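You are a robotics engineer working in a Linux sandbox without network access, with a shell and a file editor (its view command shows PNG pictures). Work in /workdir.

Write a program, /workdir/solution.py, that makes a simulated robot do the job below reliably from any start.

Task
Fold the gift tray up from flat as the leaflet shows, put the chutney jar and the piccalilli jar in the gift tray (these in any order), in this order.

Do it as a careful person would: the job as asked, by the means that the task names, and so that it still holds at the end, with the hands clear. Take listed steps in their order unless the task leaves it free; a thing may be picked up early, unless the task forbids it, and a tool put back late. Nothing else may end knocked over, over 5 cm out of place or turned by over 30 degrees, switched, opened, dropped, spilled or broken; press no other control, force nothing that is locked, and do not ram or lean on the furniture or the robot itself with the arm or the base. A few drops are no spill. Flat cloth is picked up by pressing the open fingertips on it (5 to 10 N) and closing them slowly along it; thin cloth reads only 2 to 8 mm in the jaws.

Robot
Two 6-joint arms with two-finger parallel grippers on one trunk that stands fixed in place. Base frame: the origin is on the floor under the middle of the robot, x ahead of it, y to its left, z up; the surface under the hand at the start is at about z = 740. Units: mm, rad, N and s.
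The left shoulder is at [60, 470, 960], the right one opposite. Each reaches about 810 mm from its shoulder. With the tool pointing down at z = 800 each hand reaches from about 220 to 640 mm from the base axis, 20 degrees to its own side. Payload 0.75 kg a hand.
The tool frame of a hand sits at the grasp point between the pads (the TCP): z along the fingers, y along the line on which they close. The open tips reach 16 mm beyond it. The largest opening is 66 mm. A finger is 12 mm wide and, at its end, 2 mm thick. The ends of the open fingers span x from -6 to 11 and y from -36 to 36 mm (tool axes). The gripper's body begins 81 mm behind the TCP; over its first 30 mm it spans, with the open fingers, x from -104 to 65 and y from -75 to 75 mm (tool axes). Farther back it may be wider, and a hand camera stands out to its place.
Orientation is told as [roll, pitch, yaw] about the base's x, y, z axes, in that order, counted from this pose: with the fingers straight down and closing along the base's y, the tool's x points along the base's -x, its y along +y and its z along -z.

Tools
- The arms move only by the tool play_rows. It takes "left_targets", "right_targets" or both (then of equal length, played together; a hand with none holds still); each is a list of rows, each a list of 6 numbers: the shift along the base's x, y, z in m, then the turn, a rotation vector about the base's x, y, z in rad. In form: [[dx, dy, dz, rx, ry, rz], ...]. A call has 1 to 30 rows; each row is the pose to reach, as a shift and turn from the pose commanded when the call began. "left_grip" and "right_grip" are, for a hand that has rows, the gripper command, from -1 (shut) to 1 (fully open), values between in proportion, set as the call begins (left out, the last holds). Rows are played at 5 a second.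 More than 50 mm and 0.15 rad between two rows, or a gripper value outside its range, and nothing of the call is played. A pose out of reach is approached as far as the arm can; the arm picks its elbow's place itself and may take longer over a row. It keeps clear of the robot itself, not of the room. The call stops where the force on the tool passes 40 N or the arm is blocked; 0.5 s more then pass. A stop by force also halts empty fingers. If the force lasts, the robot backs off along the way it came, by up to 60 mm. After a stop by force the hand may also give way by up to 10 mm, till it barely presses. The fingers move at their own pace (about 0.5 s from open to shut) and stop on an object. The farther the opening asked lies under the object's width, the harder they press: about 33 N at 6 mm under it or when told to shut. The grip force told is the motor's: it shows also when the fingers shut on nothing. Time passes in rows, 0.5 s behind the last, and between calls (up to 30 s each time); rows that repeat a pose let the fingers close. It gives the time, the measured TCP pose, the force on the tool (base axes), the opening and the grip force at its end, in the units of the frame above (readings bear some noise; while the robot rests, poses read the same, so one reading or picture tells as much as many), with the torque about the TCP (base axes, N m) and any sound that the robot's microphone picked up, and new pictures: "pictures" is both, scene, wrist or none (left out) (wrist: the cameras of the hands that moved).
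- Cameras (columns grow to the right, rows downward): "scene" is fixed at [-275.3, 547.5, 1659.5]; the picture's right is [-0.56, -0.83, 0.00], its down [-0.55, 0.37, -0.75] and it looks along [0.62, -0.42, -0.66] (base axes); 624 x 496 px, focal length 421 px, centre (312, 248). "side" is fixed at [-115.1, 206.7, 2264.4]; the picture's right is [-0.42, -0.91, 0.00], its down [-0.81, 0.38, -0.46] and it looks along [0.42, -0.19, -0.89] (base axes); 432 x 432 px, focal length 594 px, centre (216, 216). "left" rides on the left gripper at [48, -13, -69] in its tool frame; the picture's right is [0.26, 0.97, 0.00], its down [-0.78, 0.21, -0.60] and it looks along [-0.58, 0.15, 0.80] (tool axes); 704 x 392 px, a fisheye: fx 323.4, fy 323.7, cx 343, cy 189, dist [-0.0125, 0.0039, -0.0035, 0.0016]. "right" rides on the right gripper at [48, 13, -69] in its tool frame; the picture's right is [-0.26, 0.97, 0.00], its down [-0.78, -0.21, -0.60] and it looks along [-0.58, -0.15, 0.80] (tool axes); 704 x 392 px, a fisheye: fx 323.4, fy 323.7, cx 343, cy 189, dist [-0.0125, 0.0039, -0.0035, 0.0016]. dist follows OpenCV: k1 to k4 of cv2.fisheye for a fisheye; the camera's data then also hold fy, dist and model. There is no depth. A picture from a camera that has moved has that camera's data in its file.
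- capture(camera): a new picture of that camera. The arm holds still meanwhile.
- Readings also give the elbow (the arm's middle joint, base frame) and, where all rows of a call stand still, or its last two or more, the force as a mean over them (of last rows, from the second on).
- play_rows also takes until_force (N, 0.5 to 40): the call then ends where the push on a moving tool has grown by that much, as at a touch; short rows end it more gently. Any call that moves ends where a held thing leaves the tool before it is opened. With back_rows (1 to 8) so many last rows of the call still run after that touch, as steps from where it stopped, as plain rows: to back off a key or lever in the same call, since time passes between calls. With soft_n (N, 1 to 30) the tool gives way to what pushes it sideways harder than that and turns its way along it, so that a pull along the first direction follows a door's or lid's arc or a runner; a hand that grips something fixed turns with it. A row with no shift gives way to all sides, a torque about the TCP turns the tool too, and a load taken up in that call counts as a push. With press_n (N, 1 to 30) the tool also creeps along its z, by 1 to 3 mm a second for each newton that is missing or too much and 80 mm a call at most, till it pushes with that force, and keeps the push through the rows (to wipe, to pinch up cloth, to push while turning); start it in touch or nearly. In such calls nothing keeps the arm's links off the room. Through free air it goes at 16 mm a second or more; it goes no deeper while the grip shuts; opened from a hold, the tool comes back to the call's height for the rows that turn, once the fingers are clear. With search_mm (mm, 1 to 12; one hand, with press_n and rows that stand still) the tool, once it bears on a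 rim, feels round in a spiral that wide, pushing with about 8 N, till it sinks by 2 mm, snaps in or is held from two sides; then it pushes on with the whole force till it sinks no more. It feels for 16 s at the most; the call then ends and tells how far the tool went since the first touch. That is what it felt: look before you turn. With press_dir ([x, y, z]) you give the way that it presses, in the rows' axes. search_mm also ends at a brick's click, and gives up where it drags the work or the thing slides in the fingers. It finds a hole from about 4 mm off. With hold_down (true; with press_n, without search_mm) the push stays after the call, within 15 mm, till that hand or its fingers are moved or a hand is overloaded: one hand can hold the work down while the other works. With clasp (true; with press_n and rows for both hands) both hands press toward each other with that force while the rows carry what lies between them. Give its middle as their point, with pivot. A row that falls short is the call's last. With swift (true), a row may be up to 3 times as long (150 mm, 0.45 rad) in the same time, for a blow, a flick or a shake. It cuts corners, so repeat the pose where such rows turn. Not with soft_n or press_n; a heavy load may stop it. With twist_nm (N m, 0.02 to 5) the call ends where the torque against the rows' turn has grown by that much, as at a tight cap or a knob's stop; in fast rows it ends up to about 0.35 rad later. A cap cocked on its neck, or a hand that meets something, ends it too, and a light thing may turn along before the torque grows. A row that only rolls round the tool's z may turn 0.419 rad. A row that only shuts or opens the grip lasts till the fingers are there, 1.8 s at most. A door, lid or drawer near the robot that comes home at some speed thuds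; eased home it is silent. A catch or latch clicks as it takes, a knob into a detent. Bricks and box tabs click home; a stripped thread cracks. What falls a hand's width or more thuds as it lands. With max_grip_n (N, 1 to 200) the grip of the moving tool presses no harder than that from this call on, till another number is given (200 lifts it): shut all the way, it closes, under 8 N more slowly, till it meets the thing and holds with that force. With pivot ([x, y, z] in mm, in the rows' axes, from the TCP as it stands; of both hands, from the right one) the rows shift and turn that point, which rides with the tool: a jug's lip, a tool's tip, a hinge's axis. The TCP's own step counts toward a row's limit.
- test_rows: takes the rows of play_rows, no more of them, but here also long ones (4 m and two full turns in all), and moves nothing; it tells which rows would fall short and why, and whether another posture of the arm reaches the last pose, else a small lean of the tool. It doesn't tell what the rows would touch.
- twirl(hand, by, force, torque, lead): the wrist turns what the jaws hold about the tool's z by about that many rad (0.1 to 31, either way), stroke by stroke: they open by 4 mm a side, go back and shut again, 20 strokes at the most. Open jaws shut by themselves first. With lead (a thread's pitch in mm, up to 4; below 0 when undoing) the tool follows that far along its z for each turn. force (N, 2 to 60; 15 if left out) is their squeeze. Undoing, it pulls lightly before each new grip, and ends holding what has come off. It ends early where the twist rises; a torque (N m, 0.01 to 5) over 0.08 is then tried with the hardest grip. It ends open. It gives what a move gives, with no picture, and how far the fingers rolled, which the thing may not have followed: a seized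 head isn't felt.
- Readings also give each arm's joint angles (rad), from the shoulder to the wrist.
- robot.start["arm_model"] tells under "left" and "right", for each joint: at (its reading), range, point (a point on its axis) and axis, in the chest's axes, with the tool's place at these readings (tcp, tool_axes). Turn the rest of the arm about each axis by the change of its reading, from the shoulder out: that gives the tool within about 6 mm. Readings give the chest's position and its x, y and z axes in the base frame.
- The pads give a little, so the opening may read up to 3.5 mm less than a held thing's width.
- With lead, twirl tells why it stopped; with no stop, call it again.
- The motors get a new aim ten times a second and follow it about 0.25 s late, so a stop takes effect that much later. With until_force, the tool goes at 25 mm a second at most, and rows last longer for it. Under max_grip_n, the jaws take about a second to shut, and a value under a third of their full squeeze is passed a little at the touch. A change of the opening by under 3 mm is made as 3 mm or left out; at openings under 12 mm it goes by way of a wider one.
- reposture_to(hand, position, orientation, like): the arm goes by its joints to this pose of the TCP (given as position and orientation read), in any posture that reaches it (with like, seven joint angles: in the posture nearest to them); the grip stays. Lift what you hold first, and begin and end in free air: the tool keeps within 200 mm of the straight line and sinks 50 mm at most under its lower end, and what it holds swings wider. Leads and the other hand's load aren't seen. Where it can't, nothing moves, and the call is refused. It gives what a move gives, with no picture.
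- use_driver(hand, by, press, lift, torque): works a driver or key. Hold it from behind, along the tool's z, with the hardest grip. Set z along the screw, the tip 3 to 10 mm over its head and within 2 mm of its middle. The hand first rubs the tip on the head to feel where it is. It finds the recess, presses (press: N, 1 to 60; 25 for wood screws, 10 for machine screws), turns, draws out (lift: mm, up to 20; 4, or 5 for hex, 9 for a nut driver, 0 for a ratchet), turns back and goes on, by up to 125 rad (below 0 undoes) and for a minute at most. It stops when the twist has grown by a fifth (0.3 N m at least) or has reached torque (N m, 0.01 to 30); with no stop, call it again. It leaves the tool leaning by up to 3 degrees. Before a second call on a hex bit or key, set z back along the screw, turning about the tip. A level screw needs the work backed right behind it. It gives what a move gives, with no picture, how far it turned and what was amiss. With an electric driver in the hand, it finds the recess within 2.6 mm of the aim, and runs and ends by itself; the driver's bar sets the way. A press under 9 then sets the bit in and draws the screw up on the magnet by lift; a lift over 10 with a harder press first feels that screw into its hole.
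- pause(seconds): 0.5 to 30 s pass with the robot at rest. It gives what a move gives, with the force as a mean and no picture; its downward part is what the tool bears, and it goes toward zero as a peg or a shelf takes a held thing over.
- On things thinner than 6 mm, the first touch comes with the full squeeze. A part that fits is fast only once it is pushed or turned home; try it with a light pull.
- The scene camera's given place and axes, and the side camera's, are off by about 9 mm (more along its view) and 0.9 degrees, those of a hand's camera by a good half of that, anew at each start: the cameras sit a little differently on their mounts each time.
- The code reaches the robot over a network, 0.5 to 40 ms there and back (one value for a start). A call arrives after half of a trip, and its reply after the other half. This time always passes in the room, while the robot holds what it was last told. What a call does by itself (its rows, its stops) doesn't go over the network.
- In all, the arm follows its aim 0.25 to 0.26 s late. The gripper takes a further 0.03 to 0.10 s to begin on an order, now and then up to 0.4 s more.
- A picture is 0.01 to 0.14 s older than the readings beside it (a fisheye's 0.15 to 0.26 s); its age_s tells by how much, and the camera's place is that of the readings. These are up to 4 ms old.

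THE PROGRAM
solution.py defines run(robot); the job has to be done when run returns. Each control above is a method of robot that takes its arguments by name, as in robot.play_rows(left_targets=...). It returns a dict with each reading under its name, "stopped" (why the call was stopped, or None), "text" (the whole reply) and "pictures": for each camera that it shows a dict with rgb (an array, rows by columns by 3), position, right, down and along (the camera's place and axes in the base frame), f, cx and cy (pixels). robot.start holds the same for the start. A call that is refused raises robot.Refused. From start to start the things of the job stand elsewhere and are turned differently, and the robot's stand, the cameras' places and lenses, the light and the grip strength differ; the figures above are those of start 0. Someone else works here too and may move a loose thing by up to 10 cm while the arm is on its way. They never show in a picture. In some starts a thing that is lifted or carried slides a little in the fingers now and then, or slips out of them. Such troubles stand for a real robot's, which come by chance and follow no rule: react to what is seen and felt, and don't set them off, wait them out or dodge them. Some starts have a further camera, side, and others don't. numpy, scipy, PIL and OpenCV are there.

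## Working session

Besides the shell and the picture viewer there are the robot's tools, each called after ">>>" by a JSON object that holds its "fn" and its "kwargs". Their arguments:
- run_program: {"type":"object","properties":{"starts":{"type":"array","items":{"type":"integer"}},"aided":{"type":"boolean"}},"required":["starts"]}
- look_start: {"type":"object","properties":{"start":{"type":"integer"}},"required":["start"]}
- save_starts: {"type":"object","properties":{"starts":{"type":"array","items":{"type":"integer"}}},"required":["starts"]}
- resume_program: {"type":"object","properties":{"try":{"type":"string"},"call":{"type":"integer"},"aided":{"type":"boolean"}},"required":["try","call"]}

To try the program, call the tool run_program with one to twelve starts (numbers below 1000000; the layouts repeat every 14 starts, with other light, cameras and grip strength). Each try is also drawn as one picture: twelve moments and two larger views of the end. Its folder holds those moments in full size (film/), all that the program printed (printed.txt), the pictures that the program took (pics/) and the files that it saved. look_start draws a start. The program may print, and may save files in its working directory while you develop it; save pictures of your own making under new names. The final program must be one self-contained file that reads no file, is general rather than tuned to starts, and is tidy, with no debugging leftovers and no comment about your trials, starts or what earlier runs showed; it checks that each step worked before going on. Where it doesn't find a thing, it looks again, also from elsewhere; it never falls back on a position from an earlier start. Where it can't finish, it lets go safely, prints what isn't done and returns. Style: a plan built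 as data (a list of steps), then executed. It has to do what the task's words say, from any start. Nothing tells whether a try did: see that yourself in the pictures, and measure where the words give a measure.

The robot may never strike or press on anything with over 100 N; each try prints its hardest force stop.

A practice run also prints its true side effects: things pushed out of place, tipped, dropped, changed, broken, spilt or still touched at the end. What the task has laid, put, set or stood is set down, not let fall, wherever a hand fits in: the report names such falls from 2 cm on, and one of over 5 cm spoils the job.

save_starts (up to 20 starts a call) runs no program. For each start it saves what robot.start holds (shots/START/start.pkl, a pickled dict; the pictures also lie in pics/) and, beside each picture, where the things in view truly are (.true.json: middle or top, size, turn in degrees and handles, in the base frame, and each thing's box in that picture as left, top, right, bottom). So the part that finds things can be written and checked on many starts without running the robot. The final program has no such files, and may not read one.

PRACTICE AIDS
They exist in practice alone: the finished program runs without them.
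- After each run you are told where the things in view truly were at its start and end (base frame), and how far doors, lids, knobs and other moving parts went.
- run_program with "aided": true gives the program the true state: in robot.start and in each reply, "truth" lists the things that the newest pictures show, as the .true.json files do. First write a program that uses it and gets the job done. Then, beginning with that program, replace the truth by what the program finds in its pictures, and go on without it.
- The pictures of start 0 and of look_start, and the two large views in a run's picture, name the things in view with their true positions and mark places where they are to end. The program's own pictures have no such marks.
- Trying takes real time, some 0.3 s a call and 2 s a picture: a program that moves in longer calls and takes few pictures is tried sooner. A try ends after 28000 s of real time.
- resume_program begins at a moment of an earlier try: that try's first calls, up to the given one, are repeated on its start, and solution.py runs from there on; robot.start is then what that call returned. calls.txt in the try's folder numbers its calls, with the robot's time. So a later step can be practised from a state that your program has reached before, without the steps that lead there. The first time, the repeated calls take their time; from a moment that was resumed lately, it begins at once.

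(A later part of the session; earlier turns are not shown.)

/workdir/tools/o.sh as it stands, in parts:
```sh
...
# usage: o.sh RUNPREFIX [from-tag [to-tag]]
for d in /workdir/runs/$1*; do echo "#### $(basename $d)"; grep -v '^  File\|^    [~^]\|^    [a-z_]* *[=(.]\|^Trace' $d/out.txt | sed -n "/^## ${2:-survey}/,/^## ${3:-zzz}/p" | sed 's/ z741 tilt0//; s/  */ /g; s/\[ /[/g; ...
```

```bash
cd /workdir && sed 's/ z741 tilt0//; s/  */ /g; s/\[ /[/g' runs/025_start9/out.txt | grep -v 'fit ' | cut -c1-150
```

```text
 T 132 [386.7 -2. ] 90 e--=-8 e-+=-8 e+-=-8 e++=-8 F-=15 F+=14 W-=86 W+=87
 holder [-32.7 37.3 2.3]
 T 135 propped [386.7 -1. ] 90 e--=-8 e-+=-8 e+-=-8 e++=-8 F-=15 F+=14 W-=78 W+=87
 136 ear r out [46.6 37.9 24.3] in [46.6 37.9 24.3] w 0.0 g 22 F [6. -6. 2.] 
 T 137 swept [386.7 -1. ] 90 e--=157 e-+=-8 e+-=-8 e++=-8 F-=15 F+=14 W-=78 W+=87
 T 140 ear free [386.7 2. ] 90 e--=81 e-+=-8 e+-=-8 e++=-8 F-=15 F+=14 W-=78 W+=87
 holder [-29.9 -37.3 1.5]
 T 143 propped [385.7 2. ] 90 e--=81 e-+=-8 e+-=-8 e++=-8 F-=15 F+=14 W-=78 W+=85
 144 ear r out [49.5 -39.5 23.5] in [49.5 -39.5 23.5] w 0.0 g 23 F [-1. 3. -3.] 
 T 145 swept [385.7 2. ] 90 e--=81 e-+=152 e+-=-8 e++=-8 F-=15 F+=14 W-=78 W+=77
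 T 148 ear free [384.7 4. ] 90 e--=81 e-+=78 e+-=-8 e++=-8 F-=15 F+=14 W-=78 W+=78
 T 151 [384.7 4. ] 90 e--=81 e-+=78 e+-=-8 e++=-8 F-=15 F+=14 W-=78 W+=78
 holder [-28.8 36.9 1.9]
 T 154 propped [385.7 4. ] 90 e--=81 e-+=78 e+-=-8 e++=-8 F-=15 F+=14 W-=78 W+=78
 155 ear l out [47.1 36.4 25.7] in [47.1 36.4 25.7] w 0.0 g 20 F [3. 6. 2.] 
 T 156 swept [385.7 4. ] 90 e--=81 e-+=78 e+-=154 e++=-8 F-=15 F+=14 W-=78 W+=78
 T 159 ear free [384.7 3. ] 90 e--=81 e-+=78 e+-=79 e++=-8 F-=15 F+=14 W-=78 W+=78
 holder [-28.1 -36.9 2. ]
 T 162 propped [384.7 3. ] 90 e--=81 e-+=78 e+-=79 e++=-8 F-=15 F+=14 W-=78 W+=78
 163 ear l out [48.9 -39.7 22.4] in [48.9 -39.7 22.4] w 0.0 g 20 F [-2. -2. -1.] 
 T 164 swept [384.7 3. ] 90 e--=81 e-+=78 e+-=79 e++=160 F-=15 F+=14 W-=78 W+=78
 T 167 ear free [383.7 -0. ] 90 e--=81 e-+=78 e+-=79 e++=82 F-=15 F+=14 W-=78 W+=78
 T 170 [383.7 -0. ] 90 e--=81 e-+=78 e+-=79 e++=82 F-=15 F+=14 W-=78 W+=78
## ears call 170 t=286
 T 174 held [383.7 1. ] 90 e--=81 e-+=78 e+-=79 e++=82 F-=15 F+=14 W-=78 W+=78
 holder [-17.3 -1.5 1.7] [4. -7. 19.]
 176 low r out [209. -1.9 5.6] in [159.5 -1. 49.5] w 66.1 g 0 F [2. -4. 4.] 
 177 end up r out [89.3 4.2 51.7] in [40.8 6.4 95.7] w 65.5 g 0 F [12. -9. 17.] 
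 T 178 end up [383.7 2. ] 90 e--=153 e-+=153 e+-=79 e++=82 E-=60 F-=31 F+=14 T-=84 W-=87 W+=87
 T 180 end free [383.7 3. ] 90 e--=84 e-+=83 e+-=79 e++=82 E-=20 F-=45 F+=14 T-=41 W-=83 W+=81
## raised right call 180 t=302
 T 183 roll 1 [383.7 3. ] 90 e--=84 e-+=83 e+-=79 e++=82 E-=53 F-=50 F+=14 T-=46 W-=83 W+=81
 184 roll r out [87.9 0.1 31.1] in [51. 1.3 55.3] w 44.1 g 0 F [2. 0. -4.] 
 T 185 roll 2 [383.7 3. ] 90 e--=89 e-+=89 e+-=79 e++=82 E-=88 F-=49 F+=14 T-=47 W-=82 W+=81
 T 188 holder off [382.5 27. ] 91 e--=84 e-+=84 e+-=79 e++=82 E-=62 F-=56 F+=14 T-=53 W-=82 W+=81
 T 190 roll 3 [381.5 23. ] 91 e--=89 e-+=133 e+-=79 e++=82 E-=86 F-=68 F+=14 T-=43 W-=82 W+=92
 191 close r out [70.6 1.3 44.1] in [34.7 1. 45.8] w 36.0 g 7 F [-8. 2. 23.] 
 T 192 w 34 [381.5 20. ] 91 e--=89 e-+=133 e+-=79 e++=82 E-=88 F-=86 F+=14 T-=25 W-=82 W+=92
 193 close r out [67.8 1.4 43.9] in [36.3 1.2 45.9] w 31.5 g 28 F [-7. 2. 32.] 
 T 194 w 22 [382.5 20. ] 91 e--=96 e-+=131 e+-=79 e++=82 E-=91 F-=128 F+=14 T-=-18 W-=82 W+=92
 195 close r out [71. 1.4 43.9] in [39.9 1. 45.7] w 31.1 g 26 F [-11. 5. 19.] 
 T 196 w 10 [381.6 18. ] 91 e--=93 e-+=129 e+-=79 e++=82 E-=91 F-=129 F+=14 T-=-19 W-=82 W+=92
 197 pinch r out [72.8 1.5 43.8] in [44.5 1.2 45.3] w 28.3 g 29 F [-5. 0. 22.] 
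 T 198 pinched [381.6 17. ] 91 e--=89 e-+=118 e+-=79 e++=82 E-=89 F-=133 F+=14 T-=-19 W-=82 W+=92
 T 202 rolled [382.6 8. ] 90 e--=84 e-+=85 e+-=79 e++=82 E-=50 F-=78 F+=14 T-=5 W-=82 W+=88
## rolled right call 202 t=331
 T 206 held [383.6 9. ] 90 e--=84 e-+=84 e+-=79 e++=82 E-=44 F-=87 F+=14 T-=8 W-=82 W+=87
 holder [-17.2 -1.9 1.8] [3. 6. 20.]
 208 low l out [207.2 -2.1 6.5] in [158.2 -1.1 50.3] w 65.8 g 0 F [1. 4. 2.] 
 209 end up l out [90. -0.1 43.3] in [40.9 1.1 87.1] w 65.8 g 0 F [4. 3. 2.] 
 T 210 end up [383.6 8. ] 90 e--=84 e-+=83 e+-=89 e++=89 E-=44 E+=86 F-=87 F+=15 T-=8 W-=80 W+=84
 T 212 end free [383.6 8. ] 90 e--=84 e-+=83 e+-=79 e++=83 E-=44 E+=41 F-=87 F+=15 T-=8 W-=80 W+=84
## raised left call 212 t=347
 T 215 roll 1 [383.6 8. ] 90 e--=84 e-+=83 e+-=90 e++=90 E-=44 E+=90 F-=87 F+=20 T-=8 T+=6 W-=79 W+=83
 216 roll l out [86.3 -0.4 33.7] in [49.9 0.7 58.1] w 43.8 g 0 F [1. -1. -2.] 
 T 217 roll 2 [383.6 8. ] 90 e--=84 e-+=83 e+-=146 e++=147 E-=44 E+=116 F-=87 F+=28 T-=8 T+=10 W-=69 W+=70
 T 220 holder off [385.7 4. ] 92 e--=84 e-+=82 e+-=140 e++=141 E-=39 E+=117 F-=66 F+=23 T-=-3 T+=6 W-=64 W+=64
 T 222 roll 3 [383.6 6. ] 91 e--=84 e-+=82 e+-=166 e++=166 E-=39 E+=128 F-=66 F+=32 T-=-3 T+=62 W-=65 W+=65
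 223 close l out [86.5 -2.1 24.6] in [51.9 -1.9 24.7] w 34.6 g 5 F [1. 2. 8.] 
 T 224 w 34 [380.5 25. ] 91 e--=83 e-+=82 e+-=164 e++=164 E-=40 E+=129 F-=66 F+=28 T-=-3 T+=68 W-=58 W+=58
 225 close l out [84.4 -0.7 27.4] in [57.1 -0.6 27.9] w 27.3 g 26 F [-0. 1. 21.] 
 T 226 w 22 [380.5 25. ] 91 e--=83 e-+=82 e+-=165 e++=165 E-=40 E+=128 F-=66 F+=7 T-=-3 T+=88 W-=57 W+=57
 227 close l out [84.4 -0.7 28.7] in [65.2 -0.6 29. ] w 19.2 g 25 F [-2. -0. 13.] 
 T 228 w 10 [380.5 25. ] 91 e--=83 e-+=82 e+-=169 e++=169 E-=40 E+=127 F-=66 F+=-74 T-=-3 T+=170 W-=60 W+=60
 229 pinch l out [84.6 -0.7 28.8] in [65.4 -0.6 29.1] w 19.2 g 25 F [-3. -0. 13.] 
 T 230 pinched [380.5 25. ] 91 e--=83 e-+=82 e+-=169 e++=169 E-=40 E+=127 F-=66 F+=-74 T-=-3 T+=170 W-=60 W+=60
 T 234 rolled [379.7 3. ] 89 e--=83 e-+=82 e+-=101 e++=101 E-=40 E+=75 F-=66 F+=-28 T-=-3 T+=94 W-=70 W+=70
## rolled left call 234 t=372
```

```bash
cd /workdir; ls; ls runs 2>/dev/null | tail -20
```

```text
__pycache__
exp
pics
runs
shots
solution.py
src
start0
tools
view
016_start6
017_start11
017_start20
017_start25
017_start6
018_start11
018_start20
018_start6
019_start10
019_start7
020_start11
020_start2
021_start11
021_start2
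022_start2
022_start9
023_start2
023_start9
024_start9
025_start9
```

```bash
cd /workdir; cat exp/d3.py; cat exp/e15.py; cat exp/e14.py
```

```text
STIFFNESS = vec(43, 265, 227, 10.4, 37.1, 10.4)
def pressing(hand, target, force, point):
    joints = joints_for(hand, target)
    return chain(hand, joints + joint_torques(hand, joints, point, np.asarray(force, float)) / STIFFNESS)[0]
def station(job, hand, axis):
    k = min((axis, axis + 180), key=lambda k: abs(wrap(heading(job.card) + k - 90 * SIDE[hand])))
    return job.card @ pose((0, 0, 0), Rz(k)), (1 if k < 180 else -1)
def at(F, hand, x, y, z, tilt, w=0, finger=1, lean=0, force=None):
    s = SIDE[hand]; P = F @ fingertip_at((x, -s * y, z), Ry(tilt) @ Rz(-90 * s) @ Ry(-lean), finger * s, w)
    return P if force is None else pressing(hand, P, F[:3, :3] @ (vec(*force) * (1, -s, 1)), carry(F, (x, -s * y, z)))
def tip(job, F, h, finger=1): return carry(inverse(F) @ job.rig.now(h), vec(-3, finger * SIDE[h] * job.rig.opening(h) / 2, -16)) * (1, -SIDE[h], 1)
def show(job, tag, F, h):
    r = job.rig.reply; R = (inverse(F) @ job.rig.now(h))
    say('  ', job.rig.robot.n, tag, h[0], 'out', tip(job, F, h), 'in', tip(job, F, h, -1), 'w %.1f g %.0f' % (job.rig.opening(h), r[h + '_grasp_force']), 'F', (F[:3, :3].T @ r[h + '_contact_force']).round(),
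        ' '.join(l for l in r['text'].split('\n') if 'sound' in l or 'click' in l or 'hear' in l))
def polar(c, r, a): return c + r * np.cos(np.radians(a)), 1 + r * np.sin(np.radians(a))
def park(job, **kw):
    job.rig.travel({h: pose((390, 150 * s, 900), Rz(-70 * s) @ Ry(-20)) for h, s in SIDE.items()}, grip=dict.fromkeys(HANDS, 66), pictures='wrist')
def aside(hand): s = SIDE[hand]; return pose((380, 200 * s, 900), Rz(-85 * s) @ Ry(-25))
def drag(job, goal):
    rig = job.rig
    for stroke in range(6):
        c0 = job.card[:2, 3]; shift = vec(*goal[:2]) - c0; spin = wrap(goal[2] - heading(job.card), 180)
        if np.linalg.norm(shift) < 12 and abs(spin) < 6: break
        spin = np.clip(spin, -48, 48); N = 8
        def spot(h, u): return np.append(c0 + shift * u + 88 * SIDE[h] * Rz(90 + spin * (u - .5))[:2, 0], TABLE + 2)
        def P(h, u, z=0, f=None):
            T = fingertip_at(spot(h, u) + (0, 0, z), Rz(-60 * SIDE[h]) @ Ry(-18))
            return T if f is None else pressing(h, T, f, spot(h, u))
        rig.travel({h: [P(h, 0, 60), P(h, 0, 12)] for h in HANDS}, grip=dict.fromkeys(HANDS, 0))
        rig.move({h: [P(h, 0), P(h, 0, 0, (0, 0, -N))] for h in HANDS}, pace=8, rest=0)
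        tp = lambda h: carry(rig.now(h), vec(-3, 0, -16))
        say('  planted', *[tp(h) - spot(h, 0) for h in HANDS], *[np.round(rig.reply[h + '_contact_force']) for h in HANDS]); before = {h: carry(inverse(job.card), tp(h)) for h in HANDS}
        pull = lambda h, u: unit(spot(h, u + .01) - spot(h, u)) * .4 * N - (0, 0, N)
        rig.move({h: [P(h, u, 0, pull(h, u)) for u in np.linspace(0, 1, 7)] for h in HANDS}, pace=14, rest=1)
        say('  dragged', *[tp(h) - spot(h, 1) for h in HANDS], *[np.round(rig.reply[h + '_contact_force']) for h in HANDS]); C = peek(job)[0]
        say('    slip', *[carry(inverse(C), tp(h)) - before[h] for h in HANDS])
        rig.move({h: [shifted(rig.now(h), 0, 0, z) for z in (0, 40)] for h in HANDS}, pace=20, rest=0); sync(job, None, 'stroke')
def pinch(job, hand, kind):
    rig = job.rig; axis, edge, y, name = (90, 108, -50, 'wall') if kind == 'wall' else (0, 191, 0, 'flap')
    F, sign = station(job, hand, axis); N = 15
    for attempt in range(3):
        x = edge + 2.5 - 66
        rig.travel({OTHER[hand]: aside(OTHER[hand]), hand: [at(F, hand, x, y, 70, 0, 66, -1), at(F, hand, x, y, 25, 2, 66, -1)]}, grip={hand: 66}, max_grip_n=200, pictures='wrist')
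        sync(job, hand); F, sign = station(job, hand, axis)
        P = lambda t, w, n, z=2: at(F, hand, x, y, z, t, w, -1, force=(0, 0, -n))
        rig.move({hand: [P(2, 66, 0, 20), P(2, 66, 0), P(2, 66, N)]}, pace=7, rest=1); show(job, 'down', F, hand)
        for most in (13, 36):
            rig.move({hand: [P(2, 64, N), P(2, 62, N), P(2, 61, N), P(3.5, 61, N)]}, grip={hand: 46}, max_grip_n=10, rest=2); show(job, 'shut', F, hand)
            w = rig.opening(hand)
            last = min(t for t in range(-most, -10, 2) if reach_margin(hand, P(t, w, N)) > 4)
            rig.move({hand: [P(t, w, N + t / 12) for t in (1, -2, -7, last)]}, rest=1); show(job, 't%d' % last, F, hand); peek(job)
            w = rig.opening(hand)
            if w < 48 or most > 20: break
            rig.move({hand: [P(last, w + 4, N - 5), P(2, w + 4, N - 5), P(2, w + 4, N)]}, grip={hand: min(w + 4, 66)}, rest=0); show(job, 'back', F, hand); peek(job)
        rig.move({hand: [P(last, w, 0), P(last + 5, w, 0, 8), P(last + 10, w, 0, 25), P(-5, w, 0, 70)]}, grip={hand: min(w + 4, 66)}, pace=15, rest=0); sync(job, None, 'free')
        if w > 48: return rig.move({hand: [rig.aim(hand)]}, grip={hand: 66}, max_grip_n=200)
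    raise Trouble('pinch failed')
def hold(job, hand, axis, hx, hy, lean, spot, N=15):
    rig, other = job.rig, OTHER[hand]; F, sign = station(job, hand, axis)
    H = lambda z, n=0: pressing(other, at(F, hand, hx, hy, z, -lean), (0, 0, -n), carry(F, (hx, -SIDE[hand] * hy, z)))
    rig.travel({other: H(80), hand: at(F, hand, *spot)}, grip={other: 0, hand: 66})
    rig.move({other: [H(14)]}, rest=0)
    rig.move({other: [H(2), H(2, N)]}, pace=6, pictures='wrist')
    sync(job, hand, 'held'); say('   holder', tip(job, F, other, 0) * (1, -1, 1), np.round(rig.reply[other + '_contact_force']))
    return station(job, hand, axis)
def release(job, hand):
    rig = job.rig; rig.move({hand: [shifted(rig.now(hand), 0, 0, z) for z in (0, 15, 75)]}, pace=20)
def overbend(job, hand, dwell):
    rig = job.rig
    F, sign = hold(job, hand, 90, 0, -42, 17, (128, 42, 45, 48, 66))
    def P(r, a, load=0):
        x, z = polar(56, r, a); f = load * (0.45 * a + 5.5) / 68.5
        return at(F, hand, x, 42, z, 50, 34, force=(-f * np.sin(np.radians(a)), 0, f * np.cos(np.radians(a))))
    rig.move({hand: [P(68, 15), P(64, 3.5)]}, grip={hand: 34}, pace=12, rest=1); show(job, 'low', F, hand)
    rig.move({hand: [P(44, 6)] + [P(42, a, 5) for a in (15, 30, 50, 70, 90, 110, 125, 137)]}, pace=10, rest=2)
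    show(job, 'over aim %s' % vec(*polar(56, 42, 137)), F, hand); peek(job, 'overbent')
    for t in dwell: rig.wait(t)
    peek(job, 'dwelt'); say('   holder', tip(job, F, OTHER[hand], 0) * (1, -1, 1))
    rig.move({hand: [P(44, 110, 2), P(50, 85), P(65, 65), P(110, 60)]}, pace=15); release(job, OTHER[hand]); sync(job, None, 'free')
def carry_tray(job, goal):
    rig = job.rig; hand = 'left' if job.card[1, 3] > -20 else 'right'; s = SIDE[hand]
    F, side = station(job, hand, 90)
    G = lambda z: at(F, hand, 56, 0, z, 0)
    rig.travel({hand: G(85), OTHER[hand]: aside(OTHER[hand])}, grip={hand: 40}, pictures='wrist'); sync(job, hand); F, side = station(job, hand, 90)
    rig.move({hand: [G(65), G(25)]}, pace=15); say('grip', rig.grip(hand, 0, rest=3)); peek(job, 'gripped')
    grip = inverse(F) @ rig.aim(hand); end = on_table(*goal, 180)
    rig.move({hand: [shifted(p @ grip, 0, 0, 3) for p in straight(F, end, 8)] + [end @ grip]}, pace=15, rest=2); peek(job, 'carried')
    rig.grip(hand, 30, rest=1); rig.move({hand: [shifted(rig.aim(hand), 0, 0, 60)]}); park(job); sync(job, hand, 'set down')
def ears(job, hand):
    rig, other = job.rig, OTHER[hand]; F, e = station(job, hand, 0)
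    H = lambda y, z, n=0: pressing(other, at(F, hand, -28, y, z, -18), (0, 0, -n), carry(F, (-28, -SIDE[hand] * y, z)))
    W = lambda x, y, z: at(F, hand, x, sy * y, z, 35)
    arc = lambda a, r=42: W(83.4 + r * np.cos(np.radians(a)), 59 - r * np.sin(np.radians(a)), 25)
    rig.travel({other: H(0, 80), hand: at(F, hand, 150, 0, 75, 35, 66)}, grip={other: 0, hand: 66}, pictures='wrist'); sync(job, hand); F, e = station(job, hand, 0)
    for sy in (1, -1):
        rig.travel({hand: [W(118, 88, 75), W(118, 88, 25)], other: [H(0, 40), H(0, 14)]}, grip={hand: 0})
        rig.move({other: [H(37 * sy, 10), H(37 * sy, 2), H(37 * sy, 2, 14)]}, pace=9); say('   holder', tip(job, F, other, 0) * (1, -1, 1)); peek(job, 'propped')
        stop = rig.move({hand: [arc(a) for a in (-20, 0, 20, 40, 60, 80, 100, 120, 135, 150)]}, pace=15, rest=2); show(job, 'ear', F, hand); peek(job, 'swept')
        rig.move({hand: [arc(a) for a in (120, 90, 60)] + [W(115, 20, 75)]}, pace=20, rest=0)
        rig.move({other: [H(37 * sy, 2), H(35 * sy, 12), H(0, 16)]}, pace=15, rest=0); peek(job, 'ear free')
    release(job, other)
def raise_end(job, hand):
    rig = job.rig
    F, e = hold(job, hand, 0, -15, 0, 18, (215, 0, 60, 42, 66))
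    T = lambda x, z: at(F, hand, x, 0, z, 42, 66)
    rig.move({hand: [T(212, 20), T(208, 5)]}, pace=15, rest=1); show(job, 'low', F, hand)
    rig.move({hand: [T(180, 6)] + [T(*polar(85.7, r, a)) for r, a in ((88, 15), (78, 30), (62, 45), (52, 60), (44, 75), (42, 88))]}, pace=10, rest=3, pictures='wrist'); show(job, 'end up', F, hand); peek(job, 'end up')
    rig.move({hand: [T(125, 35), T(175, 35), T(225, 40)]}, pace=20, pictures='wrist'); sync(job, hand, 'end free')
def roll_end(job, hand):
    rig, other = job.rig, OTHER[hand]; F, e = station(job, hand, 0)
    T = lambda x, z, t, w=44: at(F, hand, x, 0, z, t, w)
    rig.travel({hand: T(215, 25, 48)}, grip={hand: 44})
    rig.move({hand: [T(150, 27, 50), T(110, 36, 52)]}, pace=12, rest=0); peek(job, 'roll 1')
    rig.move({hand: [T(88, 36, 52), T(86, 36, 35)]}, pace=6, rest=1, pictures='wrist'); show(job, 'roll', F, hand); peek(job, 'roll 2')
    release(job, other); rig.travel({other: pose((390, 150 * SIDE[other], 860), Rz(-85 * SIDE[other]) @ Ry(-30))}, grip={other: 66}, pictures='wrist'); peek(job, 'holder off')
    rig.move({hand: [T(88, 36, 18), T(89, 34, 0)]}, pace=6, rest=1); peek(job, 'roll 3')
    for w, z in ((34, 25), (22, 16), (10, 14)):
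        rig.move({hand: [T(89, z, 0, w)]}, grip={hand: w}, pace=6, rest=1); show(job, 'close', F, hand); peek(job, 'w %d' % w)
    rig.grip(hand, 0, rest=4); show(job, 'pinch', F, hand); peek(job, 'pinched')
    rig.grip(hand, 30, rest=2); rig.move({hand: [shifted(rig.aim(hand), 0, 0, 70)]}); park(job); sync(job, hand, 'rolled')
def experiment(job):
    for hand in ('right', 'left'): ears(job, hand)
    park(job); sync(job, 'left'); mark(job, 'ears')
    if min(a for n, a in job.angles.items() if n[0] == 'ear') < 60: return
    for hand in ('right', 'left'):
        raise_end(job, hand); mark(job, 'raised ' + hand)
        roll_end(job, hand); mark(job, 'rolled ' + hand)
def experiment(job):
    job.survey(); peek(job); mark(job, 'survey')
    drag(job, (370, 0, 0)); park(job); mark(job, 'dragged')
    for hand in ('right', 'left'): pinch(job, hand, 'wall')
    mark(job, 'pinched')
    for hand, dwell in (('right', [10]), ('left', [20])): overbend(job, hand, dwell)
    mark(job, 'walls')
    carry_tray(job, (380, 0)); mark(job, 'carried')
    for hand in ('right', 'left'): pinch(job, hand, 'end')
    mark(job, 'flaps')
    for hand in ('right', 'left'): ears(job, hand)
    park(job); sync(job, 'left'); mark(job, 'ears')
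    for hand in ('right', 'left'):
        raise_end(job, hand); mark(job, 'raised ' + hand)
        roll_end(job, hand); mark(job, 'rolled ' + hand)
```

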